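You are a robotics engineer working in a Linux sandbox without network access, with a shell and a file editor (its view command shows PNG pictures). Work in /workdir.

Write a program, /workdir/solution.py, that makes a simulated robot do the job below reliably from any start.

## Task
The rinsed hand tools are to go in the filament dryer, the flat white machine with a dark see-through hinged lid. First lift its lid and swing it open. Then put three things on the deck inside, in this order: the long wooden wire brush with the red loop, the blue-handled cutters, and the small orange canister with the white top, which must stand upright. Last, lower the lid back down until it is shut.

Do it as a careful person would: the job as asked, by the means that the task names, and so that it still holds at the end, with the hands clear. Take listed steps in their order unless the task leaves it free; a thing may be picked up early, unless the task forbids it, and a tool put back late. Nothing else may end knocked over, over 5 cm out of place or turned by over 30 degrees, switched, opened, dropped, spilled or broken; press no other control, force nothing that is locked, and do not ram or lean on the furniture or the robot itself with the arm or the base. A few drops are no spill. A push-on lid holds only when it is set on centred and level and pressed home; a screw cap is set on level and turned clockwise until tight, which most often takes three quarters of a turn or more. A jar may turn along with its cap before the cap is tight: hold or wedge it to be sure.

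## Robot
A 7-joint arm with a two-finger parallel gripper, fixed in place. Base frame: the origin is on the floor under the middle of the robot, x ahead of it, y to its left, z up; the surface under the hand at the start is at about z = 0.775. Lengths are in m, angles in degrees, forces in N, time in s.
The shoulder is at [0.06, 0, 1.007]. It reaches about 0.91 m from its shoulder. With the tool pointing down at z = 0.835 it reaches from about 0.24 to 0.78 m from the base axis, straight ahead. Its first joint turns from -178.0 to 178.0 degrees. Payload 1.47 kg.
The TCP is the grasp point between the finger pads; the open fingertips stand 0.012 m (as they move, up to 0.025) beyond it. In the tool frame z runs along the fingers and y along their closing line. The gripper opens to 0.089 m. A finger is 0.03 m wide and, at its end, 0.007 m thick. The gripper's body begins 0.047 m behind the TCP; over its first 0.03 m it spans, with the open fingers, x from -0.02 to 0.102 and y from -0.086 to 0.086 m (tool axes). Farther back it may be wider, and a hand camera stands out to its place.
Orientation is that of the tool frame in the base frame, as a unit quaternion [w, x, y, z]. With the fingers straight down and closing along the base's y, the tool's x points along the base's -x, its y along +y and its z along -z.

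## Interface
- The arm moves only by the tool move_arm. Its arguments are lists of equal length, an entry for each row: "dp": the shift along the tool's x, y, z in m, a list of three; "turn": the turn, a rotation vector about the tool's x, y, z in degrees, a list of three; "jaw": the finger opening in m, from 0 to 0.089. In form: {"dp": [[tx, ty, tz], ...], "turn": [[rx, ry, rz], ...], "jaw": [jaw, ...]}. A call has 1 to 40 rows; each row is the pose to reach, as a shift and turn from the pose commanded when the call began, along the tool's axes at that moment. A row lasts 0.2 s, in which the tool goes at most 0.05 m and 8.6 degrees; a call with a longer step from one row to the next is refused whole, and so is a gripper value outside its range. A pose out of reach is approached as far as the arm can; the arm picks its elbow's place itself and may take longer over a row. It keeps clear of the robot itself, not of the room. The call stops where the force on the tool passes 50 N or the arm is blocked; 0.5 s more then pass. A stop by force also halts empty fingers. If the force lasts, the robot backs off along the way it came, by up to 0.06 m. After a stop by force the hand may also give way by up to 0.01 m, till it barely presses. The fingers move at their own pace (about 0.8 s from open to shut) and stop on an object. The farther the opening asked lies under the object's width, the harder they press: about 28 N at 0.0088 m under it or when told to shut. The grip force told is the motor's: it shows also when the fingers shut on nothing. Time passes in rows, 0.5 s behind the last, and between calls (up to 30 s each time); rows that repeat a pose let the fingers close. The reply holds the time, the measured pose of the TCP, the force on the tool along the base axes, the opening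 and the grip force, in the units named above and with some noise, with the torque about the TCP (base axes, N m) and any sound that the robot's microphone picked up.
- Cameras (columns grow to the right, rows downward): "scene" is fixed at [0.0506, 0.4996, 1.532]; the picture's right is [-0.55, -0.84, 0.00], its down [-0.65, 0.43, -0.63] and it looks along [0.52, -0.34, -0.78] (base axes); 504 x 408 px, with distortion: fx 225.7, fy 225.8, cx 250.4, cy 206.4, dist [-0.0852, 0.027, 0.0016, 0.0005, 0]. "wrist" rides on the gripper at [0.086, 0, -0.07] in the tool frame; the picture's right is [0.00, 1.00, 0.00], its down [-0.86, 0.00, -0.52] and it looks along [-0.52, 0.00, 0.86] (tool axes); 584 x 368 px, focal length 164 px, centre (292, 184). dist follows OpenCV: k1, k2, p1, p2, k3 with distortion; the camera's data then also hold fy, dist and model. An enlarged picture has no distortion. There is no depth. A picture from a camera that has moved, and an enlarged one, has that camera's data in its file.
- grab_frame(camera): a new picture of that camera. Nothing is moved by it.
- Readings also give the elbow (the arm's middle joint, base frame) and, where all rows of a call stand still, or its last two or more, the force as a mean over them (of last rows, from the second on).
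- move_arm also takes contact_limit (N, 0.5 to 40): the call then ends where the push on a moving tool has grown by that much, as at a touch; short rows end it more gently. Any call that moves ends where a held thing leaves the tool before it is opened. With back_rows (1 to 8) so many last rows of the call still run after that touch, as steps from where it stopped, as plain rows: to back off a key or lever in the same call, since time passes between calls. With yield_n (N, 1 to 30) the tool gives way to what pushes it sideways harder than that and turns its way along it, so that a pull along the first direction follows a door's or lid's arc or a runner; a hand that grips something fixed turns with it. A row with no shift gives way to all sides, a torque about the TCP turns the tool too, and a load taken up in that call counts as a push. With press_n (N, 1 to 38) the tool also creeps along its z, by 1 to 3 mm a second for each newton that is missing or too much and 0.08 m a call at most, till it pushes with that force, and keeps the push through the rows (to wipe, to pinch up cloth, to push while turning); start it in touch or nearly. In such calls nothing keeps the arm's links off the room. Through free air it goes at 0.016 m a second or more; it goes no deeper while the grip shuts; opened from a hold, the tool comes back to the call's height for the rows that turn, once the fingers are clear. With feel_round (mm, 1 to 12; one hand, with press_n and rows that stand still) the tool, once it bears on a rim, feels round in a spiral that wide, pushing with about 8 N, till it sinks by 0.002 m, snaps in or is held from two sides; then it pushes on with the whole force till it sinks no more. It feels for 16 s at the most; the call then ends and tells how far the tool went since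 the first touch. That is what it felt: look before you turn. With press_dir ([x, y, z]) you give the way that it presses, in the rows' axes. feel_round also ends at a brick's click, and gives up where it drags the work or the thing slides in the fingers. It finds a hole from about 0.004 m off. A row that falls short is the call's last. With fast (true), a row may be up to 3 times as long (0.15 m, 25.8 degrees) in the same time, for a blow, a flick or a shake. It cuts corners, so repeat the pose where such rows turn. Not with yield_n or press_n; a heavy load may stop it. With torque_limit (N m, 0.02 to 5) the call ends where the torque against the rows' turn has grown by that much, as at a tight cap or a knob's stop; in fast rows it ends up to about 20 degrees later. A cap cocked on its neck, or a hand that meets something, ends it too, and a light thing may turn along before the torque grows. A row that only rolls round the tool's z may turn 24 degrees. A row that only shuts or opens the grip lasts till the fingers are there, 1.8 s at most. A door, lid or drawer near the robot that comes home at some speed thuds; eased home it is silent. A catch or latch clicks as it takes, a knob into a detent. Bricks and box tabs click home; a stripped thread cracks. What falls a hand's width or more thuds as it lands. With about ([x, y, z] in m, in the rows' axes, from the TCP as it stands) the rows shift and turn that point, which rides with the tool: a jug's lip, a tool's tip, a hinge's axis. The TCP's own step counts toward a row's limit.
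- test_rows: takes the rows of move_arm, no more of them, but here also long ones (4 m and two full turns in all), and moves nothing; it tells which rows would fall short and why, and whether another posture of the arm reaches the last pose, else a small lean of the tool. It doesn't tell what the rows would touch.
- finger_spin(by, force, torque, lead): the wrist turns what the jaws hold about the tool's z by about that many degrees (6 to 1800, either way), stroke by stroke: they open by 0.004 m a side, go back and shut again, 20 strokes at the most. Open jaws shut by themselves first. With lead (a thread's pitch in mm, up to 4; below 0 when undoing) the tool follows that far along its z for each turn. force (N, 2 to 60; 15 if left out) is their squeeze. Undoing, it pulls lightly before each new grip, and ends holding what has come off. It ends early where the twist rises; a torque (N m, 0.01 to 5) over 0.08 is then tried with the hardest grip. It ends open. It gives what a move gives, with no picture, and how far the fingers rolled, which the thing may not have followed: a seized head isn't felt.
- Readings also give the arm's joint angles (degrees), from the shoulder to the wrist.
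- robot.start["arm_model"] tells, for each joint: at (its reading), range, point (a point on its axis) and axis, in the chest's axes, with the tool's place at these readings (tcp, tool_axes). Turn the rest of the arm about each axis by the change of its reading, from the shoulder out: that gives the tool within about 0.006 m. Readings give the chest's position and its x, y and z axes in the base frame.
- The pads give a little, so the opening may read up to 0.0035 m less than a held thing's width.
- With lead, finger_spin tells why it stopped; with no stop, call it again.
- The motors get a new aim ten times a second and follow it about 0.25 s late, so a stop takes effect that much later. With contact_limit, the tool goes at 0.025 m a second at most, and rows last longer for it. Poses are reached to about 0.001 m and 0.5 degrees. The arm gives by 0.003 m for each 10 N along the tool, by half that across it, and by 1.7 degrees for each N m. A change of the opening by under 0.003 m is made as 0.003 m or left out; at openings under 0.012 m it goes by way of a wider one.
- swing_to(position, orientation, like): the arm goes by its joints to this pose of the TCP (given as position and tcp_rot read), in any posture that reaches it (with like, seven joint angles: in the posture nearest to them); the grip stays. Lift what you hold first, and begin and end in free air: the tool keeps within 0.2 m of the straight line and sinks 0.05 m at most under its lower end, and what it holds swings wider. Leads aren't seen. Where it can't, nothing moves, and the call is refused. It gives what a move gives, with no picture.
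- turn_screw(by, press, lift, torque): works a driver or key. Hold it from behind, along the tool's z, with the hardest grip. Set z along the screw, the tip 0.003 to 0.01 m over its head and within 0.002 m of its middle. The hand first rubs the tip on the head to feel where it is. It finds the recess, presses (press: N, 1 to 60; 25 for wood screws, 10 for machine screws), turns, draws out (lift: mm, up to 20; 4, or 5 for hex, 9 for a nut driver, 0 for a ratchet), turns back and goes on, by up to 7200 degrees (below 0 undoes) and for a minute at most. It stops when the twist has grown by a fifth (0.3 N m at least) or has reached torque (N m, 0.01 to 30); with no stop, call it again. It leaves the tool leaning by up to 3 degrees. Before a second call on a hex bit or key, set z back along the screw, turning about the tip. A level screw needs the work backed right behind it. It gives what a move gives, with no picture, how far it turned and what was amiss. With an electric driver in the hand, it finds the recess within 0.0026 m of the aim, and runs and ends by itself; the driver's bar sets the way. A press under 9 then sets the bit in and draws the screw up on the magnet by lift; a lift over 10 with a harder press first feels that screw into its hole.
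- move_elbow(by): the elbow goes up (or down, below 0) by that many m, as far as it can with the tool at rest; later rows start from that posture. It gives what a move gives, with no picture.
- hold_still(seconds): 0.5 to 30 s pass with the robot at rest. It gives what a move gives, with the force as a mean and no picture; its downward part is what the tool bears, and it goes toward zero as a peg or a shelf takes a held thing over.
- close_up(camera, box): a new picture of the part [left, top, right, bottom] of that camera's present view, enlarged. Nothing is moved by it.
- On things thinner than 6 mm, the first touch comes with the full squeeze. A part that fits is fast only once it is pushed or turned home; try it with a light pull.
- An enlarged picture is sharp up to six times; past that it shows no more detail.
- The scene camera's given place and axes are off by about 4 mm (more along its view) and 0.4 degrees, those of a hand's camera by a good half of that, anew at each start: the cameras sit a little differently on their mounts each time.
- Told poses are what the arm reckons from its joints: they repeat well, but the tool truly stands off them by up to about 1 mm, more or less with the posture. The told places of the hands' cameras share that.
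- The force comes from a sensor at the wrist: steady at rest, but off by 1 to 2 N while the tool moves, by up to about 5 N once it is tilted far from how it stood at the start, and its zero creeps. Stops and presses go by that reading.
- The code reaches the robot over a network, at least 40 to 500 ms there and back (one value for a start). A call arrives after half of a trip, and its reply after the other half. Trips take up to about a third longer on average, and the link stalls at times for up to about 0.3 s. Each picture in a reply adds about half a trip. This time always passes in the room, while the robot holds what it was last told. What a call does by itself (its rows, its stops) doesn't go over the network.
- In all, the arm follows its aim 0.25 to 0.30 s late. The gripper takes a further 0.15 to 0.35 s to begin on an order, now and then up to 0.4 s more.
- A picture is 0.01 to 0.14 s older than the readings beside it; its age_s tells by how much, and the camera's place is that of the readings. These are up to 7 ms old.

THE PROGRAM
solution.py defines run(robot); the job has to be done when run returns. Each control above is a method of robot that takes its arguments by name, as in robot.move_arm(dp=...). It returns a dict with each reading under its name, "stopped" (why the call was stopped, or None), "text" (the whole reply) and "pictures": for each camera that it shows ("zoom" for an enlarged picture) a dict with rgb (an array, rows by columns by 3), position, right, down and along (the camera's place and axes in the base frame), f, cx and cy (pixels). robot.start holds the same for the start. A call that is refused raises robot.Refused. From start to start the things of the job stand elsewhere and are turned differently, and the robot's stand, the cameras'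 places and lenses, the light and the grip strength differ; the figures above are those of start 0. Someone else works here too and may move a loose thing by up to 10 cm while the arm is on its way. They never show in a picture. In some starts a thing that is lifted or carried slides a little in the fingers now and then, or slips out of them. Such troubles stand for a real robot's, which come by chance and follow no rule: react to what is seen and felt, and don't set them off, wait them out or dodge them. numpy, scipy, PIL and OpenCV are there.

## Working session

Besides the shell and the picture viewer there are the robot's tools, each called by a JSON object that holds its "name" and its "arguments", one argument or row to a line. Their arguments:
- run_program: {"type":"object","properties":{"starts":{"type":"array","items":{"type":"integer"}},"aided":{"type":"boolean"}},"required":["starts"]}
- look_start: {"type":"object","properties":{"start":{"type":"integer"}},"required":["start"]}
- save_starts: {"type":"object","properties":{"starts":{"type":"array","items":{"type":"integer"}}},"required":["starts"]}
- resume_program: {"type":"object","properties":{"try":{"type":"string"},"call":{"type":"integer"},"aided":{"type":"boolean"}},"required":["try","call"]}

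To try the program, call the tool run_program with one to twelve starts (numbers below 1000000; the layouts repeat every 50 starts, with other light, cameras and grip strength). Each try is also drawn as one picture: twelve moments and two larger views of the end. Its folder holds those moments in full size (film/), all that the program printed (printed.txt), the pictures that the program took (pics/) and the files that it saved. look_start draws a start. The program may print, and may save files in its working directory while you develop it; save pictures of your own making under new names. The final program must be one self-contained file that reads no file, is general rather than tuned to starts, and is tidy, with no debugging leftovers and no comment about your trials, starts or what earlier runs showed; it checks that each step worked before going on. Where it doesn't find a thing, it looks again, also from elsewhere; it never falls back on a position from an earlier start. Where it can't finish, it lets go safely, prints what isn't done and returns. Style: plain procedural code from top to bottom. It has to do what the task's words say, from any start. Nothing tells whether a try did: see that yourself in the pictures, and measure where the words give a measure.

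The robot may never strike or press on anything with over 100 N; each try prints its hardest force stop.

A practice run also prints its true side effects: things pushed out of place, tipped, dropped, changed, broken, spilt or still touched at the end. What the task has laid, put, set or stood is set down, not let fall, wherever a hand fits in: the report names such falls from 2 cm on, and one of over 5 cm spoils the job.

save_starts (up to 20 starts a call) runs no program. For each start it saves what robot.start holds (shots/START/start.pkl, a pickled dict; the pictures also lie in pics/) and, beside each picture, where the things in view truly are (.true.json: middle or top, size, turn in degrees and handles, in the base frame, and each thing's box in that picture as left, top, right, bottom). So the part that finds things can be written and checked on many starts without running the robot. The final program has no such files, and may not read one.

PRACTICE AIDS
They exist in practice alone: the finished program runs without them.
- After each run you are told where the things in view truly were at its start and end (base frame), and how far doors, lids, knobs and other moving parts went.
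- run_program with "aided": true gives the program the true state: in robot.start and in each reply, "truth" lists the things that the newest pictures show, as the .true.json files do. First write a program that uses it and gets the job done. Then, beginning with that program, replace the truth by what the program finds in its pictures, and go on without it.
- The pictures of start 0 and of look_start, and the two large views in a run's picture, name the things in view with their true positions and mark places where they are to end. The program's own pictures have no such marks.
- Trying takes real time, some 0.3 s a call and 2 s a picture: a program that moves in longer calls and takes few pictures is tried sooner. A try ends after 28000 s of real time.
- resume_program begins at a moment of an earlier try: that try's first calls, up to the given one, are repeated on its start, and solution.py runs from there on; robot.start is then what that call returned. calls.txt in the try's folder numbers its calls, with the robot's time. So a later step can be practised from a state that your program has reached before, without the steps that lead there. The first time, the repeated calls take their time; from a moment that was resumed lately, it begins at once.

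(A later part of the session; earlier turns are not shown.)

```bash
cd /workdir; cat src/d_job.py
```

```text
# ---------------------------------------------------------------- the lid

def handle_poses(job, angle, side, lean, pitch, follow):
    """Tool poses that hold the handle bar at a lid angle. The bar rolls between the pads, so the
    tool need follow only a part of the lid's turn."""
    R = job.dryer.R @ turn(Y, -(pitch + follow * angle)) @ hand_axes(90 * side, lean)
    return job.dryer.p + lid_axes(job.dryer, angle) @ HANDLE - 0.008 * R[..., 2], R


def reach_handle(job, goal):
    """Bring the open fingers over the handle in a way that lets the lid be swung to the goal."""
    *ways, swivel = grid((-1, 1), range(-30, 31, 10), (-8, 0, 8), (0, 0.15, 0.3), SWIVELS)
    angles = np.linspace(job.lid, goal, 7)
    stages = [stage(*handle_poses(job, angle, *ways), room(job, angle), 0.03) for angle in angles]
    above = [stage(end.p - 0.06 * end.R[..., 2], end.R, end.solids) for end in (stages[0], stages[-1])]
    cost, first = rate(job, above[:1] + stages + above[1:], swivel)
    cost += effort(job, first) + 0.015 * np.abs(ways[1]) + 0.02 * np.abs(ways[2]) + 0.5 * np.abs(ways[3] - 0.15)
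    way = travel_to_best(job, cost, first)
    debug('handle way', None if way is None else (np.array(ways)[:, way], swivel[way], cost[way]))
    return None if way is None else [choice[way] for choice in ways]


def force(job):
    return np.array(job.reply["wrist_force"])


def held_angle(job, give):
    p, R = measured(job)
    x, _, z = job.dryer.R.T @ (p + 0.008 * R[:, 2] - give - job.dryer.p)
    return np.degrees(np.arctan2(z, x) - np.arctan2(HANDLE[2], HANDLE[0]))


def swing_lid(job, goal):
    """Take the handle and swing the lid towards the goal angle, till it is there or resists."""
    way = reach_handle(job, goal)
    if way is None:
        return
    p, R = handle_poses(job, job.lid, *way)
    set_jaw(job, 0.028 if job.lid < 45 else JAW_OPEN)
    glide(job, [(p - 0.05 * R[:, 2], R)])
    rest, give = force(job), np.zeros(3)
    going = glide(job, [(p, R)], contact_limit=6)
    if going and job.lid > LID_SUNK:
        job.lid = LID_SUNK
        going = glide(job, [handle_poses(job, job.lid, *way)], contact_limit=12)
    going = going and 0.006 < set_jaw(job, 0) < 0.018
    debug_state(job, 'handle gripped')
    job.sunk = 2.0
    while going and job.lid != goal:
        onward = lid_axes(job.dryer, job.lid) @ np.cross(HANDLE, Y) / np.linalg.norm(HANDLE)
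        strain = force(job) - rest
        give += 0.00015 * (strain - onward * (strain @ onward))
        left = goal - job.lid
        end = goal if abs(left) <= 3 else job.lid + np.sign(left) * min(15, abs(left) - 2)
        angles = np.linspace(job.lid, end, 8)[1:]
        poses = [(p + give, R) for p, R in (handle_poses(job, angle, *way) for angle in angles)]
        whole = glide(job, poses, contact_limit=11 if left > 0 else 6)
        job.lid = end if whole else held_angle(job, give)
        going = whole and job.reply["gripper_width"] > 0.006
        debug_state(job, f'lid {job.lid:.1f} give {give}')
    set_jaw(job, 0.03)
    glide(job, [(job.p - 0.06 * job.R[:, 2], job.R)], step=0.015)
    set_jaw(job, JAW_OPEN)
    debug_state(job, 'handle left')


def open_lid(job):
    for _ in range(3):
        swing_lid(job, LID_OPEN)
        if job.lid > LID_SUNK + 5 and look_at_deck(job):
            return
        look_at_lid(job)
    raise Unfinished("the lid is not open")


def shut_lid(job):
    """Ease the lid home, and tell whether it came all the way down."""
    job.lid = LID_LEANING
    for _ in range(3):
        swing_lid(job, -1.2)
        if job.lid < 10:
            break
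        look_at_lid(job)
        if job.lid == 0:
            break
    return job.lid < 1.2


# ---------------------------------------------------------------- room on the deck

def wall_gap(job, shape, p, R):
    """Gap between a thing and the lid's walls (their corners are rounded) once the lid is shut."""
    points = p[:, None] + shape.balls[:, :3] @ R.transpose(0, 2, 1)
    outside = np.abs((points - job.dryer.p) @ job.dryer.R - DECK)[..., :2] - (INSIDE - 0.025)
    beyond = np.linalg.norm(np.maximum(outside, 0), axis=-1) + np.minimum(outside.max(-1), 0) - 0.025
    return (-beyond - shape.balls[:, 3]).min(1)


def on_deck(thing):
    return thing.floor > BENCH + 0.03


def deck_rest(thing):
    return thing.shape.rests[0] if thing.shape.name == "canister" else thing.rest


def lies_well(job, thing):
    """Whether the thing is on the deck, the right way up, on nothing else and clear of the lid's walls."""
    if thing is None or not on_deck(thing) or thing.rest is not deck_rest(thing):
        return False
    shape, p, R = thing.shape, thing.p[None], thing.R[None]
    return wall_gap(job, shape, p, R)[0] > 0.004 and tool_gap(thing_solids(job, shape), p, R, shape.balls)[0] > -0.006


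def count_laid(job):
    """Keep on the tally only the things that, from the first on, still lie well."""
    while not all(lies_well(job, job.seen.get(shape.name)) for shape in job.shapes[:job.laid]):
        job.laid -= 1


def deck_spots(job, thing):
    """Poses of the thing on the deck, with a cost for lying near the lid's walls or the others."""
    shape, rest = thing.shape, deck_rest(thing)
    offsets = np.arange(-0.07, 0.071, 0.01)
    x, y, yaw = grid(offsets, offsets, range(0, 360, 15))
    p = job.dryer.p + (DECK + np.column_stack([x, y, 0 * x + rest.height])) @ job.dryer.R.T
    R = job.dryer.R @ turn(UP, yaw) @ rest.axes
    cost = shortfall(wall_gap(job, shape, p, R), 0.012, 0.03) + 3 * np.hypot(x, y)
    near = np.isfinite(cost)
    p, R, cost, kind = p[near], R[near], cost[near], (yaw + (x > 0.005) + 2 * (y > 0.005))[near]
    cost += shortfall(tool_gap(thing_solids(job, shape), p, R, shape.balls), 0.004, 0.025)
    best = [np.argmin(np.where(kind == one, cost, np.inf)) for one in np.unique(kind[cost < cost.min() + 0.9])]
    return p[best], R[best], cost[best]


def bench_spots(job, thing):
    """Poses within easy reach, between where the things lay at first, in which a thing can be put
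    down to be taken with a better grip. A toppled one is laid with its top towards the robot."""
    first, second, part, yaw = grid(range(3), range(4), (0.25, 0.5, 0.75), range(0, 360, 30))
    p = job.bench_points[first.astype(int)] * part[:, None] + job.bench_points[second.astype(int)] * (1 - part[:, None])
    p[:, 2] = BENCH + thing.rest.height
    R = turn(UP, yaw) @ thing.rest.axes
    outward = p * (1, 1, 0) / from_base(p)[:, None]
    cost = 5 + 5 * np.abs(from_base(p) - 0.55) + (R[..., 2] * outward).sum(1)
    cost += shortfall(tool_gap(room(job) + thing_boxes(job, thing.shape), p, R, thing.shape.balls), 0.02, 0.07)
    best = np.argsort(cost)[:36]
    return p[best], R[best], cost[best]


def rate_places(job, thing, hold_p, hold_R):
    """For each hold (the tool's pose in the thing's frame) the cheapest way to set the thing on the
    deck: its cost, the posture over the spot and the tool's pose at the spot."""
    shape = thing.shape
    spot_p, spot_R, spot_cost = map(np.concatenate, zip(deck_spots(job, thing), bench_spots(job, thing)))
    hold, spot, swivel = grid(range(len(hold_p)), range(len(spot_p)), (-40, 0, 40))
    hold, spot = hold.astype(int), spot.astype(int)
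    p, R = spot_p[spot] + (spot_R[spot] @ hold_p[hold, :, None])[..., 0], spot_R[spot] @ hold_R[hold]
    solids = room(job) + thing_boxes(job, shape)
    jaw = shape.widths[1] + 0.01
    cost, first = rate(job, [stage(p + height * UP, R, solids, jaw) for height in (0.07, 0)], swivel)
    fit = np.isfinite(cost)
    cost[fit] += shortfall(tool_gap(thing_solids(job, shape), p[fit], R[fit], finger_balls(jaw)), 0, 0.012)
    cost = (cost + spot_cost[spot]).reshape(len(hold_p), -1)
    best = cost.argmin(1) + np.arange(len(hold_p)) * cost.shape[1]
    return [SimpleNamespace(cost=cost.flat[k], q=first[k], p=p[k], R=R[k], spot=spot_p[spot[k]]) for k in best]


# ---------------------------------------------------------------- picking up and setting down

def grip_poses(thing, grip, flip, lean, roll):
    """Tool poses for grips on a thing, with the fingertips just clear of what it lies on."""
    grips = thing.rest.grips[grip.astype(int)]
    R = hand_axes(thing.yaw + grips[:, 3] + flip, lean, roll)
    tip = finger_tip(thing.shape.widths[0])
    corners = np.array([(x, y * (thing.shape.jaw / 2 + 0.005), tip) for x in (-0.0135, 0.0135) for y in (-1, 1)])
    lowest = (corners @ R.transpose(0, 2, 1))[..., 2].min(1)
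    point = thing.p + grips[:, :3] @ thing.R.T
    back = np.maximum((thing.floor + 0.0003 - point[:, 2] - lowest) / -R[:, 2, 2], 0)
    return point - back[:, None] * R[..., 2], R


def hold_of(thing, grip, flip, lean, roll):
    """The tool's pose in the thing's frame once the pads have squared the thing up."""
    grips = thing.rest.grips[grip.astype(int)]
    p, _ = grip_poses(thing, grip, flip, lean, roll)
    back = np.linalg.norm(thing.p + grips[:, :3] @ thing.R.T - p, axis=1, keepdims=True)
    R = thing.R.T @ hand_axes(thing.yaw + grips[:, 3] - grips[:, 4] + flip, lean)
    return grips[:, :3] - back * R[..., 2], R


def draw_length(job, thing):
    """How far a thing has to be drawn back along its length to come out from under the spools."""
    balls = placed(thing.shape.balls, thing.p, thing.R)
    lengths = np.arange(0, 0.2, 0.005)
    free = gap(job.spools, balls[:, :3] - lengths[:, None, None] * heading(thing.yaw), balls[:, 3])
    return 0.0 if free[0] > 0 else lengths[np.argmax(free > 0.02)]


def lift_poses(job, thing, p, R, pitch, swing):
    """Tool poses that lift the thing from its grip. One that lies under a spool is only drawn out and
    levelled again, its far end low, tilting by pitch and turning by swing to miss what lies behind it."""
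    poses, length, along = [], draw_length(job, thing), heading(thing.yaw)
    if not length:
        return [(p + max(0.04, BENCH + 0.085 - thing.floor) * UP, R)]
    end = thing.p + along * thing.shape.balls[:, 0].max()
    for drawn, tilted in ((0.1, 0.4), (0.3, 0.65), (0.5, 0.8), (0.75, 0.9), (1, 1), (1, 0)):
        tilt = turn(UP, swing * drawn) @ turn(np.cross(UP, along), pitch * tilted)
        poses.append((end + (tilt @ (p - end)[..., None])[..., 0] - drawn * length * along + 0.007 * UP, tilt @ R))
    return poses


def pick_ways(job, thing):
    """Ways (grip, flip, lean, roll, pitch, swing, swivel) to take a thing; to draw it out, by its near end."""
    grips, exits = range(len(thing.rest.grips)), ((0,), (0,))
    if draw_length(job, thing):
        grips, exits = [thing.rest.grips[:, 0].argmin()], ((0, 12, 24), range(-45, 46, 15))
    return grid(grips, (0, 180), range(-30, 61, 10), thing.shape.rolls, *exits, SWIVELS)


def rate_picks(job, thing, ways):
    """Cost and first posture of each way to take the thing, counting in how well it can then be put down."""
    shape = thing.shape
    grip, flip, lean, roll, pitch, swing, swivel = ways
    p, R = grip_poses(thing, grip, flip, lean, roll)
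    others, solids = thing_solids(job, shape), room(job) + thing_boxes(job, shape)
    lifts = lift_poses(job, thing, p, R, pitch, swing)
    stages = [stage(p + 0.075 * UP, R, solids), stage(p, R, solids, shape.jaw)]
    cost, first = rate(job, stages + [stage(*pose, solids, shape.widths[1]) for pose in lifts], swivel)
    cost += thing.rest.grips[grip.astype(int), 5] + 0.015 * pitch + 0.008 * np.abs(swing)
    cost += shape.lean_cost * lean ** 2 + 0.005 * np.maximum(-lean, 0) + 0.006 * roll ** 2
    fit = np.flatnonzero(np.isfinite(cost))
    near = others + job.spools + job.bottles + dryer_solids(job.dryer)[int(on_deck(thing)):]
    cost[fit] += shortfall(tool_gap(near, p[fit], R[fit], finger_balls(shape.jaw)), 0, 0.012)
    if draw_length(job, thing):
        gaps = []
        for lift_p, lift_R in lifts:
            moved = lift_R[fit] @ R[fit].transpose(0, 2, 1)
            thing_p = lift_p[fit] + (moved @ (thing.p - p[fit])[..., None])[..., 0]
            gaps.append(np.minimum(tool_gap(others + job.bottles, thing_p, moved @ thing.R, shape.balls),
                                   tool_gap(others, lift_p[fit], lift_R[fit], finger_balls(shape.jaw))))
        cost[fit] += shortfall(np.min(gaps, 0), 0.002, 0.02) + shortfall(gaps[-1], 0.006, 0.04)
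    elif len(fit):
        matters = np.array([[not thing.rest.is_round]] * 2 + [[True]])
        kinds, kind = np.unique(ways[:3, fit] * matters, axis=1, return_inverse=True)
        places = rate_places(job, thing, *hold_of(thing, *kinds, 0 * kinds[0]))
        cost[fit] += np.array([place.cost for place in places])[kind.ravel()]
    return cost, first


def holds(job, shape):
    return shape.widths[0] < job.reply["gripper_width"] < shape.widths[1]


def let_go(job):
    """Open the fingers a little, rise clear and open them wide."""
    set_jaw(job, max(job.jaw, min(JAW_OPEN, job.reply["gripper_width"] + 0.016)))
    job.load = np.zeros((0, 4))
    glide(job, [(job.p + 0.07 * UP, job.R)], step=0.015)
    set_jaw(job, JAW_OPEN)


def pick_up(job, thing):
    """Grip the thing and lift it. Gives the hold, or None when it has to be taken afresh."""
    shape = thing.shape
    ways = pick_ways(job, thing)
    cost, first = rate_picks(job, thing, ways)
    best = travel_to_best(job, cost + effort(job, first), first)
    if best is None:
        debug('no way to pick', cost.min())
        del job.seen[shape.name]
        return None
    debug('pick', shape.name, ways[:, best], first[best], cost[best])
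    now, way = sight(job, look(job), thing), ways[:, best, None]
    way[-1] = job.q[2]
    if now is None or not same_place(now, thing) or not np.isfinite(rate_picks(job, now, way)[0][0]):
        return None
    debug('   now', rate_picks(job, now, way)[0][0])
    p, R = grip_poses(now, *way[:4])
    lifts = [(to[0], axes[0]) for to, axes in lift_poses(job, now, p, R, *way[4:6])]
    del job.seen[shape.name]
    set_jaw(job, shape.jaw)
    glide(job, [(p[0] + 0.055 * UP, R[0])])
    glide(job, [(p[0], R[0])], step=0.01, contact_limit=3)
    debug_state(job, f'down {job.p - p[0]}')
    if np.linalg.norm(job.p - p[0]) < 0.005:
        set_jaw(job, 0)
        debug_state(job, 'gripped')
        if holds(job, shape) and draw_length(job, now):
            glide(job, lifts, step=0.01, contact_limit=12)
            debug_state(job, 'drawn')
            job.last_seen[shape.name] = job.p
        elif holds(job, shape) and glide(job, lifts, step=0.01) and holds(job, shape):
            debug_state(job, 'lifted')
            hold_p, hold_R = hold_of(now, *way[:4])
            job.load = placed(shape.balls, -hold_R[0].T @ hold_p[0], hold_R[0].T)
            return SimpleNamespace(p=hold_p, R=hold_R, thing=now, q=job.q)
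    debug_state(job, 'pick over' if holds(job, shape) else 'pick failed')
    put_down(job, shape, p[0][2])
    return None


def put_down(job, shape, height):
    """Lower a held thing till it bears, which should be with the TCP at that height, and let go.
    Tells whether it stayed in the hand all the way."""
    held = job.jaw == 0 and holds(job, shape)
    if held:
        glide(job, [(np.r_[job.p[:2], height - 0.015], job.R)], step=0.003, contact_limit=2.5)
        debug_state(job, f'lowered {job.p[2] - height:.4f}')
        held = holds(job, shape)
    let_go(job)
    return held


def carry_to_deck(job, hold):
    """Bring the held thing over a free spot of the deck. Gives the place, or None."""
    for _ in range(3):
        place, = rate_places(job, hold.thing, hold.p, hold.R)
        debug('place', place.cost, place.q, job.dryer.R.T @ (place.spot - job.dryer.p) - DECK)
        if not (np.isfinite(place.cost) and travel(job, place.q) and holds(job, hold.thing.shape)):
            debug_state(job, 'not carried')
            return None
        before, laid = dict(job.seen), job.laid
        glance_at_deck(job)
        count_laid(job)
        if job.laid < laid:
            return None
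        if all(same_place(job.seen[name], before[name]) for name in before):
            return place
    return None


def lay_next(job):
    """Try to bring the next thing to the deck; where that fails it is put back or was lost."""
    shape = job.shapes[job.laid]
    hold = pick_up(job, job.seen.get(shape.name) or search(job, shape))
    if hold is None:
        return
    place = carry_to_deck(job, hold)
    if place is None:
        if holds(job, shape):
            travel(job, hold.q)
        put_down(job, shape, hold.thing.p[2])
        return
    job.laid += put_down(job, shape, place.p[2])
    job.sunk += 3
    look_at_deck(job)
    debug_placed(job, shape, place.spot)
    count_laid(job)


def load_deck(job):
    """Lay the things in their order. When one has to be laid again, the later ones follow it."""
    count_laid(job)
    for _ in range(16):
        if job.laid == len(job.shapes):
            return
        lay_next(job)
    raise Unfinished(f"the {job.shapes[job.laid].name} is not on the deck")


def begin(robot):
    x, y, z = robot.start["pictures"]["scene"]["position"]
    job = SimpleNamespace(robot=robot, arm=load_arm(robot.start), jaw=JAW_OPEN, load=np.zeros((0, 4)),
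                          stand=[cylinder(*POLE, 0, 0.03, 2), cylinder(x, y, z - 0.04, 0.05, 0.4)],
                          camera_offset=np.zeros(3), dryer=None, lid=0.0, sunk=0.0, spools=[], bottles=[], seen={}, last_seen={}, shapes=shapes(), laid=0)
    note(job, robot.start)
    debug_keep(job, 'start', robot.start)
    return job


def run(robot):
    job = begin(robot)
    try:
        survey(job)
        for _ in range(3):
            open_lid(job)
            load_deck(job)
            if shut_lid(job) and all_inside(job):
                print("Done: the three things are in the dryer and its lid is shut.")
                return
        raise Unfinished("the lid is not shut")
    except Unfinished as reason:
        print("Not done:", reason)
    finally:
        debug_save()
```

```bash
cd /workdir; cat src/a2_looks.py src/v_match.py src/c_find.py src/dbg.py; cat mk_aided.sh mk_exp.sh; cat x2.py x3.py
```

```text
# ---------------------------------------------------------------- what the things look like

def chain(points, radius, spacing):
    """Balls along a polyline."""
    points = np.array(points, float)
    along = np.r_[0, np.cumsum(np.linalg.norm(np.diff(points, axis=0), axis=1))]
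    steps = np.linspace(0, along[-1], int(along[-1] / spacing) + 2)
    return np.column_stack([np.interp(steps, along, points[:, k]) for k in range(3)] + [0 * steps + radius])


def cutters_handle(side):
    return [(x, side * y, 0) for x, y in ((0.019, 0.013), (0, 0.023), (-0.02, 0.0325), (-0.04, 0.0405), (-0.057, 0.046))]


def line(points, z, spacing):
    return chain([(x, y, z) for x, y in points], 0, spacing)[:, :3]


def rings(radii, z, count, x=0.0, y=0.0):
    angles = np.arange(count) * 2 * np.pi / count
    return np.array([(x + r * np.cos(a), y + r * np.sin(a), z) for r in radii for a in angles])


def patch(xs, ys, z):
    return np.array(list(product(xs, ys, [z])), float)


def square(half, z):
    """Points along the four sides of a square, short of its corners."""
    return np.vstack(patch([half], np.linspace(-0.095, 0.095, 7), z) @ turn(UP, [0, 90, 180, 270]))


def dryer_patterns():
    """The dryer with its lid shut and with its lid open, about the middle of the deck's top."""
    panel = [("green", 0.1, rings([0.003], -0.008, 5, 0.153, 0.098)), ("red", 0.1, patch((0.164, 0.168, 0.172), [-0.094], -0.008))]
    across, bar, grooves = np.linspace(-0.09, 0.09, 5), np.linspace(-0.04, 0.04, 7), np.linspace(0.059, 0.096, 4)
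    shut = [("dark", 0.25, patch(across, across, 0.077)), ("dark", 0.25, square(0.12, 0.077)), ("dark", -0.25, square(0.126, 0.077)),
            ("dark", 0.15, patch((0.152, 0.158), bar, 0.057)), ("dark", -0.15, patch([0.164], bar, 0.057)),
            ("wood", 0.15, square(0.15, 0.077))]
    deck = [("pale", 0.3, square(0.119, 0)), ("pale", -0.2, square(0.127, 0)),
            ("dark", 0.3, rings(grooves, 0, 12)), ("pale", 0.2, rings(grooves + 0.006, 0, 12))]
    return panel + shut, panel + deck


def spool_pattern():
    return [("dark", 0.5, rings([0.008, 0.021], 0.066, 10)), ("dark", -0.3, rings([0.032], 0.066, 16)),
            ("wood", 0.5, rings([0.034, 0.083, 0.093], 0.066, 16))]


def bottle_pattern():
    body = [rings([radius], z, 10) for radius, z in ((0.033, 0.015), (0.034, 0.06), (0.033, 0.1), (0.013, 0.155))]
    return [("pale", 1, np.vstack(body)), ("pale", -0.6, rings([0.055], 0, 20))]


def brush_patterns():
    """The brush with its label up, and with its label down, when the handle hides most of the loop."""
    outer = line([(-0.091, -0.011), (-0.086, -0.017), (-0.072, -0.019), (-0.056, -0.0156), (-0.047, -0.01)], 0.007, 0.005)
    inner = line([(-0.034, 0.002), (-0.048, 0), (-0.08, -0.0015), (-0.089, -0.004)], 0.008, 0.007)
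    around = line([(-0.04, 0.012), (-0.098, 0.008), (-0.098, -0.024), (-0.06, -0.027), (-0.008, -0.004), (-0.008, 0.022), (-0.03, 0.024)], 0.007, 0.012)
    bristles = patch(np.linspace(0.054, 0.096, 5), (-0.013, -0.021), 0)
    up = [("red", 0.2, rings([0.004], 0.009, 6, -0.022, 0.011)), ("red", 0.35, np.vstack([outer, inner])), ("red", -0.6, around),
          ("yellow", 0.2, patch((-0.002, 0.012), (-0.002, 0.001, 0.004), 0.006)), ("brass", 0.1, bristles),
          ("yellow", -0.3, patch((-0.01, 0.005, 0.02), (-0.01, 0.012), 0.006)),
          ("wood", 0.15, line([(0.02, 0.001), (0.1, -0.002)], 0.006, 0.012))]
    handle = line([(-0.1, -0.001), (0.01, 0.001), (0.103, -0.002)], -0.006, 0.012)
    down = [("red", 0.22, rings([0.002], 0.009, 6, -0.022, 0.014)), ("red", 0.28, outer), ("red", -0.6, around),
            ("brass", 0.25, bristles), ("brass", -0.3, patch((0.035, 0.075, 0.112), (-0.034, 0.002), 0)),
            ("wood", 0.25, handle)]
    return up, down


def cutters_pattern():
    handles = [chain(cutters_handle(side), 0, 0.009)[:, :3] + 0.003 * UP for side in (1, -1)]
    inside, beside = ([handle + offset * Y for handle in handles for offset in (-far, far)] for far in (0.003, 0.0095))
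    return [("blue", 0.8, np.vstack(inside)), ("blue", -0.6, np.vstack(beside)),
            ("dark", 0.2, patch((0.025, 0.029, 0.042, 0.047), (-0.005, 0.005), 0.002))]


def canister_patterns():
    """The standing canister, told by its cap's outline or by the holes in it, and the toppled one."""
    cap, holes = rings([0.005, 0.0185], 0.026, 12), rings([0.0122], 0.026, 16)
    by_outline = [("white", 0.68, cap), ("white", -1.05, rings([0.027], 0.026, 24)), ("speck", 0.32, holes[::2]), ("speck", -0.7, cap)]
    by_holes = [("white", 0.35, cap), ("speck", 0.65, holes[::2]), ("speck", -0.5, holes[1::2]), ("speck", -0.7, cap)]
    def arcs(*heights):
        return np.array([-0.0215 * heading(angle) + z * UP for z in heights for angle in range(-50, 51, 20)])

    body, bands = arcs(-0.013, -0.004, 0.005), arcs(-0.022, 0.013)
    toppled = [("band", 0.62, bands), ("band", -0.6, body), ("dark", -0.4, body), ("orange", 0.15, body), ("wood", 0.08, body),
               ("white", 0.25, arcs(0.0215)), ("white", -0.2, bands)]
    return [by_outline, by_holes], [toppled]


# ---------------------------------------------------------------- finding patterns in pictures

def ramp(value, low, high):
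    return np.clip((value - low) / (high - low), 0, 1)


def colour_maps(rgb):
    """How well each pixel fits each colour (0 to 1), once the light is evened out by the bench's wood."""
    rgb = rgb.astype(np.float32) / 255
    hue, vivid, light = cv2.split(cv2.cvtColor(rgb, cv2.COLOR_RGB2HSV))
    wood = (np.abs(hue - 34) < 18) & (vivid > 0.18) & (vivid < 0.65) & (light > 0.35) & (light < 0.99)
    if wood.mean() > 0.02:
        rgb *= WOOD / np.median(rgb[wood & (light >= np.median(light[wood]))], axis=0)
    hue, vivid, light = cv2.split(cv2.cvtColor(rgb, cv2.COLOR_RGB2HSV))
    maps = {name: ramp(np.abs(wrap(hue - middle)), 1.6 * width, width) * ramp(vivid, least - 0.12, least)
            * ramp(light, darkest - 0.12, darkest) for name, (middle, width, least, darkest) in HUES.items()}
    maps["wood"] *= 1 - maps["orange"]
    maps["white"] = ramp(vivid, 0.2, 0.1) * ramp(light, 0.58, 0.74)
    maps["pale"] = ramp(vivid, 0.26, 0.16) * ramp(light, 0.35, 0.5)
    maps["dark"] = ramp(light, 0.55, 0.32)
    smooth = cv2.GaussianBlur(light, (3, 3), 0.6)
    maps["speck"] = ramp(cv2.morphologyEx(smooth, cv2.MORPH_BLACKHAT, np.ones((7, 7))), 0.025, 0.08)
    maps["band"] = np.maximum(maps["speck"], maps["dark"]) * ramp(np.abs(hue - 112), 74, 64) * ramp(vivid, 0.12, 0.22)
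    return maps


def pixels(view, points):
    """Columns and rows at which points show."""
    right, down, depth = np.moveaxis((points - view.eye) @ view.axes, -1, 0).astype(np.float32)
    scale = view.f / np.maximum(depth, 0.001)
    return view.cx + right * scale, view.cy + down * scale


def take_in(job, picture):
    """A wrist picture as colour maps, in which the hand itself counts as unknown."""
    axes = np.array([picture["right"], picture["down"], picture["along"]]).T
    view = SimpleNamespace(eye=picture["position"] + axes @ job.camera_offset, axes=axes, f=picture["f"],
                           cx=picture["cx"] - 0.5, cy=picture["cy"] - 0.5, maps=colour_maps(picture["rgb"]))
    (p, R), jaw = measured(job), job.reply["gripper_width"]
    parts = [[(x, y, z) for x, z in ((0.026, -0.047), (-0.05, -0.04), (0.06, -0.072)) for y in (-0.09, 0.09)]]
    parts += [[(x, side * (jaw / 2 + out), z) for x in (-0.016, 0.016)
               for out, z in ((0, finger_tip(jaw)), (0.009, finger_tip(jaw)), (-0.002, -0.05), (0.045, -0.05))]
              for side in (-1, 1)]
    for part in parts:
        outline = cv2.convexHull(np.column_stack(pixels(view, p + np.array(part) @ R.T)).astype(np.int32))
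        for image in view.maps.values():
            cv2.fillConvexPoly(image, outline, UNKNOWN)
    return view


def look(job):
    return take_in(job, debug_shot(job, 'look')["pictures"]["wrist"])


def sample(view, colour, points):
    return cv2.remap(view.maps[colour], *pixels(view, points), cv2.INTER_LINEAR, borderValue=UNKNOWN)


def likeness(view, pattern, p, R):
    """How well a pattern fits at each pose, 1 at best. A pattern lists colours, each with a weight
    (below 0 where the colour must not show) and its points in the thing's frame."""
    return sum(weight * sample(view, colour, p[:, None] + points @ R.transpose(0, 2, 1)).mean(1)
               for colour, weight, points in pattern)


def scan(view, pattern, axes, middle, reach, cell, yaws):
    """Try the pattern at each yaw all over a level square. Gives the places tried, and for each
    the best likeness and its yaw."""
    margin = int(max(np.linalg.norm(points, axis=1).max() for _, _, points in pattern) / cell) + 2
    size = 2 * int(reach / cell) + 1
    steps = (np.arange(size + 2 * margin) - size // 2 - margin) * cell
    plane = middle + np.stack([*np.meshgrid(steps, steps, indexing="ij"), np.zeros(2 * steps.shape)], -1)
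    layers, scores = {}, np.zeros((len(yaws), size, size), np.float32)
    for score, R in zip(scores, turn(UP, yaws) @ axes):
        for group, (colour, weight, points) in enumerate(pattern):
            for i, j, k in np.rint(points @ R.T / (cell, cell, 2 * cell)).astype(int) + (margin, margin, 0):
                if (group, k) not in layers:
                    layer = cv2.GaussianBlur(sample(view, colour, plane + 2 * cell * k * UP), (3, 3), 0.7)
                    layers[group, k] = layer * (weight / len(points))
                score += layers[group, k][i:i + size, j:j + size]
    return plane[margin:-margin, margin:-margin], scores.max(0), np.asarray(yaws)[scores.argmax(0)]


def refine(view, pattern, p, R, spread):
    """Draw a pose onto the pattern's best fit nearby. The spread says how far to try shifts along
    and turns about x, y and z."""
    random, spread = np.random.default_rng(0), np.array(spread, float)
    middle, width = np.zeros(6), np.ones(6)
    for _ in range(8):
        tries = middle + width * random.standard_normal((200, 6))
        moves = tries * spread
        score = likeness(view, pattern, p + moves[:, :3], Rotation.from_rotvec(np.radians(moves[:, 3:])).as_matrix() @ R)
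        best = tries[np.argsort(-score)[:20]]
        middle, width = best.mean(0), 1.2 * best.std(0) + 0.03
    p, R = p + (middle * spread)[:3], Rotation.from_rotvec(np.radians(middle * spread)[3:]).as_matrix() @ R
    return SimpleNamespace(p=p, R=R, score=likeness(view, pattern, p[None], R[None])[0])


def matches(view, pattern, middle, reach, cell, yaws, axes=np.eye(3), count=4, allowed=None):
    """The best few distinct fits of a pattern at the height of middle and within reach of it."""
    places, score, yaw = scan(view, pattern, axes, middle, reach, cell, yaws)
    if allowed is not None:
        score[~allowed(places)] = -1
    found = []
    while len(found) < count and score.max() > 0:
        best = np.unravel_index(score.argmax(), score.shape)
        spread = (cell, cell, 0, 0, 0, 3)
        found.append(refine(view, pattern, places[best], turn(UP, yaw[best]) @ axes, spread))
        score[np.linalg.norm(places - places[best], axis=-1) < 8 * cell] = -1
    return sorted(found, key=lambda match: -match.score)


# ---------------------------------------------------------------- looking for the dryer and the things

def deck_middle(job):
    return job.dryer.p + job.dryer.R @ DECK


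def from_base(places):
    return np.hypot(places[..., 0], places[..., 1])


def set_dryer(job, middle, axes):
    job.dryer = SimpleNamespace(p=middle - axes @ DECK, R=axes)
    debug_dryer(job)


def view_shut_dryer(job, middle, yaws=range(0, 360, 30)):
    """Look straight down on the lid and measure the dryer. Gives the view, if it shows it shut."""
    if not go_and_view(job, middle + 0.08 * UP, 0.3, yaws):
        return None
    view = look(job)
    found = matches(view, dryer_patterns()[0], middle, 0.11, 0.004, range(0, 360, 4), count=2)
    debug('shut dryer', [match.score for match in found])
    if not found or found[0].score < 0.66:
        return None
    set_dryer(job, found[0].p, found[0].R)
    return view


def align_camera(job, view):
    """The camera sits a little off its told place, so the dryer seems to shift when it is seen
    again with the hand turned round. Correct both the camera's place and the dryer's."""
    before, axes = deck_middle(job), job.dryer.R
    other = view_shut_dryer(job, before, yaw_of(job.R) + np.arange(120, 241, 30))
    if other is not None:
        job.camera_offset = np.linalg.pinv((other.axes - view.axes)[:2]) @ (before - deck_middle(job))[:2]
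        shift = other.axes @ job.camera_offset * (1, 1, 0)
        set_dryer(job, deck_middle(job) + shift, turn(UP, yaw_of(axes @ job.dryer.R.T) / 2) @ job.dryer.R)
        find_obstacles(job, other, before, 0.6)
        debug('camera', job.camera_offset)


def find_dryer(job, view):
    """Make out the dryer from afar, looking round if need be. Gives a view of it from above."""
    level = (BENCH + HINGE_HEIGHT + DECK[2]) * UP
    for bearing in (0, 50, -50, 100, -100, None):
        guesses = matches(view, dryer_patterns()[0], 0.3 * X + level, 0.7, 0.01, range(0, 360, 10), count=3,
                          allowed=lambda places: np.abs(from_base(places) - 0.6) < 0.3)
        debug('guesses', [(match.p, match.score) for match in guesses])
        for guess in guesses:
            above = view_shut_dryer(job, guess.p) if guess.score > 0.33 else None
            if above is not None:
                return above
        if bearing is not None and go_and_view(job, 0.5 * heading(bearing) + level, 0.45):
            view = look(job)
    raise Unfinished("the dryer was not found, so nothing was moved")


def find_obstacles(job, view, middle, reach):
    """Note the spools and bottles that stand round a point. Of two sightings the clearer one counts."""
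    for known, pattern, least, radius, height in ((job.spools, spool_pattern(), 0.8, 0.1, 0.068),
                                                  (job.bottles, bottle_pattern(), 0.72, 0.04, 0.162)):
        for match in matches(view, pattern, np.r_[middle[:2], BENCH], reach, 0.006, [0], count=10,
                             allowed=lambda places: ~over_dryer(job, places, 0.03) & (from_base(places) > 0.25)):
            solid = cylinder(*match.p, radius, height)
            solid.clarity = match.score - 0.3 * np.linalg.norm(match.p - view.eye)
            same = [other for other in known if np.linalg.norm(other.centre - solid.centre) < 1.7 * radius]
            if match.score > least and all(other.clarity < solid.clarity for other in same):
                known[:] = [other for other in known if all(other is not old for old in same)] + [solid]
                debug('obstacle', radius, job.dryer.R.T @ (match.p - job.dryer.p), round(float(match.score), 2))


def over_dryer(job, places, margin=0.0):
    low = places * (1, 1, 0) + (BENCH + 0.025) * UP
    return np.minimum(*[distance(solid, low) for solid in dryer_solids(job.dryer)]) < margin


def find(job, view, shape, middle, reach, least=FOUND):
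    """The thing as it lies on the bench or on the deck within reach of a point, or None."""
    def in_obstacle(points):
        return gap(job.spools + job.bottles, points.reshape(-1, 1, 3), 0).reshape(points.shape[:-1]) < 0

    def free(places):
        return over_dryer(job, places) if floor > BENCH else ~over_dryer(job, places) & ~in_obstacle(places)

    best, best_score = None, least
    for rest, floor in product(shape.rests, (BENCH, deck_middle(job)[2])):
        level, yaws = np.r_[middle[:2], floor + rest.height], range(0, 45, 9) if rest.is_round else range(0, 360, 6)
        for pattern in rest.patterns:
            for match in matches(view, pattern, level, reach, 0.003, yaws, rest.axes, allowed=free):
                if match.score > best_score and in_obstacle(placed(shape.balls, match.p, match.R)[:, :3]).mean() < 0.45:
                    yaw = 0 if rest.is_round else yaw_of(match.R @ rest.axes.T)
                    best = lying(shape, rest, *match.p[:2], floor, yaw)
                    best.score = best_score = match.score
    debug_found(job, shape, best, best_score)
    return best


def same_place(thing, other):
    turned = 0 if thing.rest.is_round else abs(wrap(thing.yaw - other.yaw))
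    return thing.rest is other.rest and np.linalg.norm(thing.p - other.p) < 0.015 and turned < 8


def remember(job, thing):
    job.seen[thing.shape.name] = thing
    job.last_seen[thing.shape.name] = thing.p


def sight(job, view, thing):
    """Find a thing again near where it lay, or else forget where it lay."""
    now = find(job, view, thing.shape, thing.p, 0.13, least=0.45)
    if now is not None and (now.score > FOUND or same_place(now, thing)):
        remember(job, now)
        return now
    del job.seen[thing.shape.name]
    return None


def take_stock(job, view, middle, reach):
    """Note the things that show round a point. Of two sightings far apart the clearer one counts."""
    for shape in job.shapes:
        known, thing = job.seen.get(shape.name), find(job, view, shape, middle, reach)
        if thing and (not known or thing.score > known.score or np.linalg.norm(thing.p - known.p) < 0.13):
            remember(job, thing)


def overview(job, place):
    """Look down on a part of the bench and note what stands and lies there."""
    if go_and_view(job, np.r_[place[:2], BENCH], 0.38):
        view = look(job)
        find_obstacles(job, view, place, 0.4)
        take_stock(job, view, place, 0.32)


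def search(job, shape):
    """Look for a thing from above: first where it was last, then all round the dryer."""
    places = [deck_middle(job) + job.dryer.R @ (u, v, 0) for u, v in
              ((0.1, 0.32), (0.1, -0.32), (0.3, 0.1), (-0.05, 0.2), (0.25, 0.45), (0.05, 0), (0.1, 0.6))]
    if shape.name in job.last_seen:
        last = job.last_seen[shape.name]
        places = [last] + sorted(places, key=lambda place: np.linalg.norm(place - last))
    for place in places:
        overview(job, place)
        if shape.name in job.seen and job.seen[shape.name].score > CLEAR:
            break
    if shape.name not in job.seen:
        raise Unfinished(f"the {shape.name} could not be found")
    return job.seen[shape.name]


def survey(job):
    """Find the dryer, the three things and what stands near them."""
    first = take_in(job, job.robot.start["pictures"]["wrist"])
    above = find_dryer(job, first)
    for view in (first, above):
        find_obstacles(job, view, deck_middle(job), 0.6)
    align_camera(job, above)
    for shape in job.shapes:
        if shape.name not in job.seen or job.seen[shape.name].score < CLEAR:
            search(job, shape)
    overview(job, job.seen[job.shapes[0].name].p)
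    job.bench_points = np.array([thing.p for thing in job.seen.values()] + [deck_middle(job)])


def look_at_deck(job):
    """Look into the dryer and note what lies there. Tells whether the deck shows."""
    if not go_and_view(job, deck_middle(job) + job.dryer.R @ (0.02, 0, 0), 0.27):
        return False
    view = look(job)
    deck = refine(view, dryer_patterns()[1], deck_middle(job), job.dryer.R, (0.003, 0.003, 0, 0, 0, 1))
    debug('deck', deck.score)
    if deck.score < 0.5:
        return False
    set_dryer(job, deck.p, job.dryer.R)
    job.seen = {name: thing for name, thing in job.seen.items() if not on_deck(thing)}
    take_stock(job, view, deck.p, 0.24)
    return True


def look_at_lid(job):
    """Let go of, the lid either falls shut or leans open. See which."""
    job.lid, job.sunk = LID_LEANING, LID_LEANING - LID_SUNK
    if view_shut_dryer(job, deck_middle(job)) is not None:
        job.lid = 0.0


def glance_at_deck(job):
    """See, past the held thing, whether what lies on the deck has been moved."""
    view = look(job)
    for thing in list(job.seen.values()):
        now = find(job, view, thing.shape, thing.p, 0.13, 0.8) if on_deck(thing) else None
        if now is not None:
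            remember(job, now)


def all_inside(job):
    """Whether the lid shows shut and none of the things lies outside."""
    view = view_shut_dryer(job, deck_middle(job))
    if view is None:
        return False
    job.seen = {}
    take_stock(job, view, deck_middle(job), 0.3)
    return all(on_deck(thing) for thing in job.seen.values())


import pickle, time
np.set_printoptions(precision=4, suppress=True, linewidth=200)
SHOTS = []
TRUE = {}
LOG = []
def debug(*a): LOG.append(' '.join(str(x) for x in a).replace('np.float64', '').replace('np.float32', '').replace('array', ''))
def debug_truth(reply):
    for t in reply.get('truth', []): TRUE[t['name']] = t
def debug_state(job, tag):
    r = job.reply; debug_truth(r); L = TRUE.get('filament dryer lid', {})
    extra = [v for k, v in r.items() if k.startswith('out of') or 'sound' in k or 'hear' in k]
    debug(f"{r['clock']:6.1f} #{job.robot._n} {tag} | p {r['position']} F {r['wrist_force']} w {r['gripper_width']} q {np.round(r['joint angles']).astype(int).tolist()} lid {L.get('now')} {L.get('pivot')}", (r['stopped'] or '')[:70], *extra)
def debug_swing(job, q):
    if np.abs(job.q - q).max() > 3: debug('   swing off', np.round(job.q - q), 'at', np.round(q))
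def debug_keep(job, tag, reply):
    debug_truth(reply)
    for cam, p in reply['pictures'].items():
        if cam == 'scene': continue
        SHOTS.append(dict(tag=tag, cam=cam, pic={k: v for k, v in p.items() if k != 'rgb'}, png=cv2.imencode('.png', p['rgb'])[1], truth=reply.get('truth'), all=dict(TRUE), jaw=reply.get('gripper_width', job.reply['gripper_width']), q=job.q, dryer=job.dryer and (job.dryer.p, job.dryer.R)))
def debug_shot(job, tag):
    import sys; tag = sys._getframe(2).f_code.co_name; r = job.robot.grab_frame(camera='wrist'); debug_keep(job, tag, r); debug(f'shot {len(SHOTS) - 1} {tag} #{job.robot._n}'); return r
def debug_placed(job, shape, spot):
    t = job.seen.get(shape.name)
    debug('   placed', shape.name, t and (job.dryer.R.T @ (t.p - spot), 'wall', wall_gap(job, shape, t.p[None], t.R[None])))
def debug_save(): pickle.dump(SHOTS, open('shots.pkl', 'wb')); open('log.txt', 'w').write('\n'.join(LOG) + '\n')
NAMES = dict(brush='brass brush', cutters='flush cutters', canister='spent desiccant canister')
def true_pose(name, t):
    c = np.array(t['centre'])
    if name == 'canister': return c, np.eye(3)
    R = turn(UP, t['yaw'] + 90)
    return c + R @ ((0, 0.004, -0.005) if name == 'brush' else (0, 0.021, 0)), R
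def true_dryer(L):
    a = np.array(L['axis']); p = np.array(L['pivot'])
    return SimpleNamespace(p=np.array([p[0], p[1], BENCH + HINGE_HEIGHT]), R=turn(UP, np.degrees(np.arctan2(a[0], -a[1]))))
def debug_dryer(job):
    L = TRUE.get('filament dryer lid')
    if L:
        t = true_dryer(L); debug(f'   dryer err {t.R.T @ (job.dryer.p - t.p)} yaw {yaw_of(job.dryer.R):.2f} lid {L["now"]}')
def debug_found(job, shape, thing, score):
    t = TRUE.get(NAMES[shape.name]); o = f'   {shape.name} '
    if thing: o += f'{score:.2f} rest {[r is thing.rest for r in shape.rests].index(True)} at {job.dryer.R.T @ (thing.p - job.dryer.p)} yaw {thing.yaw:.0f}'
    else: o += 'none'
    if t:
        p, R = true_pose(shape.name, t)
        o += f' | true {job.dryer.R.T @ (p - job.dryer.p)} tilt {t["tilt"]}'
        if thing: o += f' ERR {np.linalg.norm((thing.p - p)[:2]) * 1000:.0f}mm {0 if thing.rest.is_round else wrap(thing.yaw - yaw_of(R)):.0f}deg'
    debug(o)
cat src/head.py src/a_kin.py src/a2_looks.py src/b_move.py src/v_match.py src/c_find.py src/d_job.py src/dbg.py > solution.py
sh mk_aided.sh; cat $1 >> solution.py

def run(robot):
    job = begin(robot); brush, cutters, canister = job.shapes
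    def views(at):
        for h, y in ((.38, range(0, 360, 30)), (.27, range(0, 360, 30)), (.17, range(0, 360, 30))):
            if go_and_view(job, np.array(at), h, y): debug_shot(job, 'x'); SHOTS[-1]['tag'] = 'x'
    def get(shape):
        for _ in range(4):
            h = pick_up(job, job.seen.get(shape.name) or search(job, shape))
            if h: return h
    def drop(): set_jaw(job, .07); job.load = np.zeros((0, 4)); job.robot.hold_still(seconds=2); glide(job, [(job.p + .07 * UP, job.R)]); set_jaw(job, JAW_OPEN)
    try:
        survey(job); open_lid(job); D = job.dryer
        h = get(canister); lean = np.degrees(np.arcsin(job.R[2, 0])); R = job.R @ turn(Y, -(lean + 25))
        glide(job, [(job.p, R)]); drop(); views(h.thing.p)
        for shape, at in ((cutters, (.13, .135, .05)), (brush, (.2, .14, .05))):
            h = get(shape); p = D.p + D.R @ at; yaw = yaw_of(D.R) + 90
            opts = [(turn(UP, yaw + k) @ h.R[0], p + turn(UP, yaw + k) @ h.p[0], sw) for k in (0, 180, 25, 205) for sw in (-40, 0, 40)]
            cost, first = rate(job, [stage(np.array([o[1] for o in opts]), np.array([o[0] for o in opts]), room(job), .03)], np.array([o[2] for o in opts]))
            debug('drop way', travel_to_best(job, cost, first)); drop(); views(p - .05 * UP)
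    finally:
        debug_save()

plain_lay_next = lay_next
def lay_next(job):
    if job.laid == 2 and not hasattr(job, 'stunt'):
        hold = pick_up(job, job.seen.get('canister') or search(job, job.shapes[2]))
        if hold is None: return
        job.stunt = 1
        rng = np.random.default_rng(int(1e6 * abs(job.robot.start['pictures']['scene']['position'][0])))
        deck = rng.random() < .25
        at = job.dryer.p + job.dryer.R @ ((.1, .04, .06) if deck else (rng.uniform(.15, .48), rng.uniform(.2, .33), .0))
        want = rng.uniform(0, 360)
        yaw, sign, up, sw = grid(range(0, 360, 15), (-1, 1), (0, .02, .04), (-60, -30, 0, 30))
        Rt = turn(UP, yaw) @ turn(hold.R[0][:, 1], 70 * sign)
        p, R = at + up[:, None] * UP + Rt @ hold.p[0], Rt @ hold.R[0]
        cost, first = rate(job, [stage(p, R, room(job) + thing_boxes(job))], sw)
        cost += 20 * up + np.abs(wrap(np.degrees(np.arctan2(Rt[:, 1, 2], Rt[:, 0, 2])) - want)) / 20
        debug('stunt', deck, travel_to_best(job, cost, first))
        set_jaw(job, .075); job.load = np.zeros((0, 4)); job.robot.hold_still(seconds=2); let_go(job)
        job.last_seen['canister'] = job.p
        return
    plain_lay_next(job)
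```

```bash
cd /workdir; ls runs | tail -30; ls runs/018_start50; cat lay.py plan.py dat.py; cat ed.py lg.sh
```

```text
015_start26
015_start27
016_start14
016_start20
016_start21
016_start22
016_start30
016_start31
016_start32
016_start4
017_start28
017_start29
017_start33
017_start34
017_start35
017_start36
017_start37
017_start38
018_start50
018_start51
018_start52
018_start53
018_start55
018_start56
018_start58
018_start60
018_start65
018_start67
018_start71
018_start89
calls.txt
film
film.png
log.txt
pics
printed.txt
shots.pkl
solution.py
import json,numpy as np
G={};exec(open('solution.py').read(),G);globals().update(G)
def layout(n):
    T={}
    for c in('scene','wrist'):
        d=json.load(open(f'shots/{n}/pics/000_{c}.true.json'));d=d if isinstance(d,list) else d.get('things',d)
        for t in d:T[t['name']]=t
    return T
if __name__=='__main__':
  sh=shapes()
  for n in range(40):
    T=layout(n);D=true_dryer(T['filament dryer lid']);o=f'{n:2d} hinge {D.p[:2].round(2)} {yaw_of(D.R):3.0f}'
    th={}
    for s in sh:
        if NAMES[s.name] in T:
            p,R=true_pose(s.name,T[NAMES[s.name]]);th[s.name]=lying(s,s.rests[0],*p[:2],BENCH,yaw_of(R));o+=f' {s.name[:3]} {(D.R.T@(p-D.p))[:2].round(2)}'
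    if len(th)==3:
        b=th['brush'];oth=[x for k in('cutters','canister') for x in ball_solids(placed(th[k].shape.balls,th[k].p,th[k].R))]
        al=heading(b.yaw);end=b.p+.099*al
        for sw in(-20,-10,0,10,20):
            g=[tool_gap(oth,(end+turn(UP,sw*d/.09)@(b.p-end)-d*al)[None],(turn(UP,sw*d/.09)@b.R)[None],b.shape.balls)[0] for d in np.arange(0,.091,.01)]
            o+=f' {1000*min(g[:7]):4.0f}/{1000*min(g):<3.0f}'
    print(o)
"""offline: plan of the draw for each saved layout"""
from lay import *
import pickle,sys,time
def mkjob(n):
    st=pickle.load(open(f'shots/{n}/start.pkl','rb'));T=layout(n)
    job=begin(SimpleNamespace(start=st));job.dryer=D=true_dryer(T['filament dryer lid']);job.lid=88.;job.sunk=2
    job.spools=[cylinder(*(D.p+D.R@(u,v,0))[:2],BENCH,.1,.068) for u,v in((.447,.563),(.2465,.563),(.455,.762),(.25,.767),(.042,.553),(.351,-.264),(.065,-.294))]
    job.bottles=[cylinder(*(D.p+D.R@(.008,.402,0))[:2],BENCH,.04,.162)]
    for s in job.shapes:
        p,R=true_pose(s.name,T[NAMES[s.name]]);remember(job,lying(s,s.rests[0],*p[:2],BENCH,yaw_of(R)))
    return job
def best(job,thing):
    ways=pick_ways(job,thing)
    cost,first=rate_picks(job,thing,ways);k=cost.argmin();return ways[:,k],cost[k]
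if __name__=='__main__':
  for n in map(int,sys.argv[1:]):
    job=mkjob(n);b=job.seen['brush'];t=time.time();w,c=best(job,b);t=time.time()-t;L=draw_length(job,b);al=heading(b.yaw);end=b.p+.099*al
    p=end+turn(UP,w[5])@(b.p-end)-L*al;b2=lying(b.shape,b.rest,*p[:2],BENCH,b.yaw+w[5]);remember(job,b2);w2,c2=best(job,b2)
    print(n,f'{t:.0f}s L{L:.3f}',w.astype(int),f'{c:.1f} then L{draw_length(job,b2):.3f}',w2.astype(int),f'{c2:.1f}',flush=True)
"""access to saved shots"""
import pickle,glob,cv2,numpy as np
from scipy.spatial.transform import Rotation
def shots(pat):
    for d in sorted(glob.glob('runs/'+pat)):
        try: S=pickle.load(open(d+'/shots.pkl','rb'))
        except Exception: continue
        for k,s in enumerate(S):
            if s['cam']=='scene': continue
            s['pic']['rgb']=cv2.imdecode(s['png'],1);s['id']=d[5:]+':'+str(k);yield s
def proj(p,P):
    d=P-np.array(p['position']);z=d@np.array(p['along'])
    return p['cx']+p['f']*(d@np.array(p['right']))/z,p['cy']+p['f']*(d@np.array(p['down']))/z
def ortho(pic,p,R,xr,yr,z,res=.0005):
    x,y=np.meshgrid(np.arange(*xr,res),np.arange(yr[1],yr[0],-res));P=p+np.stack([x,y,0*x+z],-1)@R.T
    u,v=proj(pic,P);return cv2.remap(pic['rgb'],u.astype('f')-.5,v.astype('f')-.5,cv2.INTER_CUBIC)
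def ticks(im,xr,yr,res,step=.02):
    im=im.copy()
    for x in np.arange(np.ceil(xr[0]/step),xr[1]/step)*step:
        for y in np.arange(np.ceil(yr[0]/step),yr[1]/step)*step:
            cv2.circle(im,(round((x-xr[0])/res),round((yr[1]-y)/res)),2 if abs(x)+abs(y)<1e-6 else 1,(0,255,0),-1)
    return im
def mont(ims,n,out):
    H=max(i.shape[0] for i in ims);W=max(i.shape[1] for i in ims)
    ims=[cv2.copyMakeBorder(i,0,H-i.shape[0]+2,0,W-i.shape[1]+2,0) for i in ims];ims+=[ims[0]*0]*(-len(ims)%n)
    cv2.imwrite(out,np.vstack([np.hstack(ims[i:i+n]) for i in range(0,len(ims),n)])[...,::-1])
def label(im,t): cv2.putText(im,t,(2,12),0,.42,(255,255,0),1);return im
def view_of(G,s):
    """G: globals of the solution"""
    from types import SimpleNamespace
    p=s['pic'];A=np.array([p['right'],p['down'],p['along']]).T;M=np.array([[0,1,0],[-.857,0,-.515],[-.515,0,.857]]).T;R=Rotation.from_matrix(A@M.T);x,y,z,w=R.as_quat()
    job=SimpleNamespace(camera_offset=np.zeros(3),reply={'position':np.array(p['position'])-R.as_matrix()@G['CAMERA'],'tcp_rot':[w,x,y,z],'gripper_width':s['jaw']})
    return G['take_in'](job,p)
def paint(v):
    C=dict(red=(255,0,0),orange=(255,140,0),wood=(90,70,30),yellow=(255,255,0),green=(0,255,0),blue=(0,80,255),white=(150,150,150),pale=(90,90,100),dark=(0,0,70))
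    return np.clip(sum(v.maps[k][...,None]*np.array(c) for k,c in C.items()),0,255).astype('uint8')
def sub(f,*pairs):
    s=open(f).read()
    for a,b in zip(pairs[::2],pairs[1::2]):
        assert a in s,(f,a); s=s.replace(a,b)
    open(f,'w').write(s)
def cut(f,a,b,new):
    s=open(f).read();i=s.index(a);j=s.index(b,i) if b else len(s);open(f,'w').write(s[:i]+new+s[j:])
# one line for each event worth a look
for d in runs/$1*; do echo "== $d $(tail -1 $d/printed.txt | cut -c1-60)"; grep -E "^stunt|^pick|failed|not carried|no way|refused|lowered|placed|gripped|drawn|ERR [0-9][0-9]+mm|search|lid -?[0-9]\.[0-9] give" $d/log.txt | python3 -c "
import sys,re
o=[]
for l in sys.stdin:
    if l.startswith('pick'): m=re.match(r'pick (\w+) \[(.*?)\].* (\S+)$',l); o.append('| '+m[1][:3]+' '+','.join(x.rstrip('.') for x in m[2].split())+f' c{float(m[3]):.1f}')
    elif 'handle gripped' in l: o.append('| H')
    elif 'drawn' in l: o.append('drawn'+re.search(r' w 0\.0(\d*)|$',l)[0][6:8]+(' STOP' if 'stopped' in l else ''))
    elif 'gripped' in l: o.append('w'+re.search(r' w 0\.0(\d\d?)',l+'0')[1] if re.search(r' w 0\.0\d',l) else 'w0')
    elif 'failed' in l or 'not carried' in l: o.append(('FAILED' if 'failed' in l else 'NOTCARRIED')+re.search(r'#\d+',l)[0]+' z'+re.search(r', ([\d.]+)\] F',l)[1]+(' left' if 'left the' in l else ' force' if 'force' in l else ''))
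    elif 'lowered' in l: o.append('low%d'%round(1000*float(re.search(r'lowered (\S+)',l)[1]))+(' LEFT' if 'left the' in l else ''))
    elif 'placed' in l: m=re.findall(r'-?\d\.\d*',l); o.append('off%d wall%d'%(1000*(float(m[0])**2+float(m[1])**2)**.5,1000*float(m[3])) if len(m)>3 else 'UNSEEN')
    elif 'ERR' in l: o.append('('+l.split()[0][:3]+' '+l.split()[1]+' tilt'+l.split('tilt')[1].strip()+')')
    elif 'give' in l: o.append('lid'+l.split('lid ')[1].split()[0])
    else: o.append(l.strip()[:40])
print(' '.join(o))"; done
```

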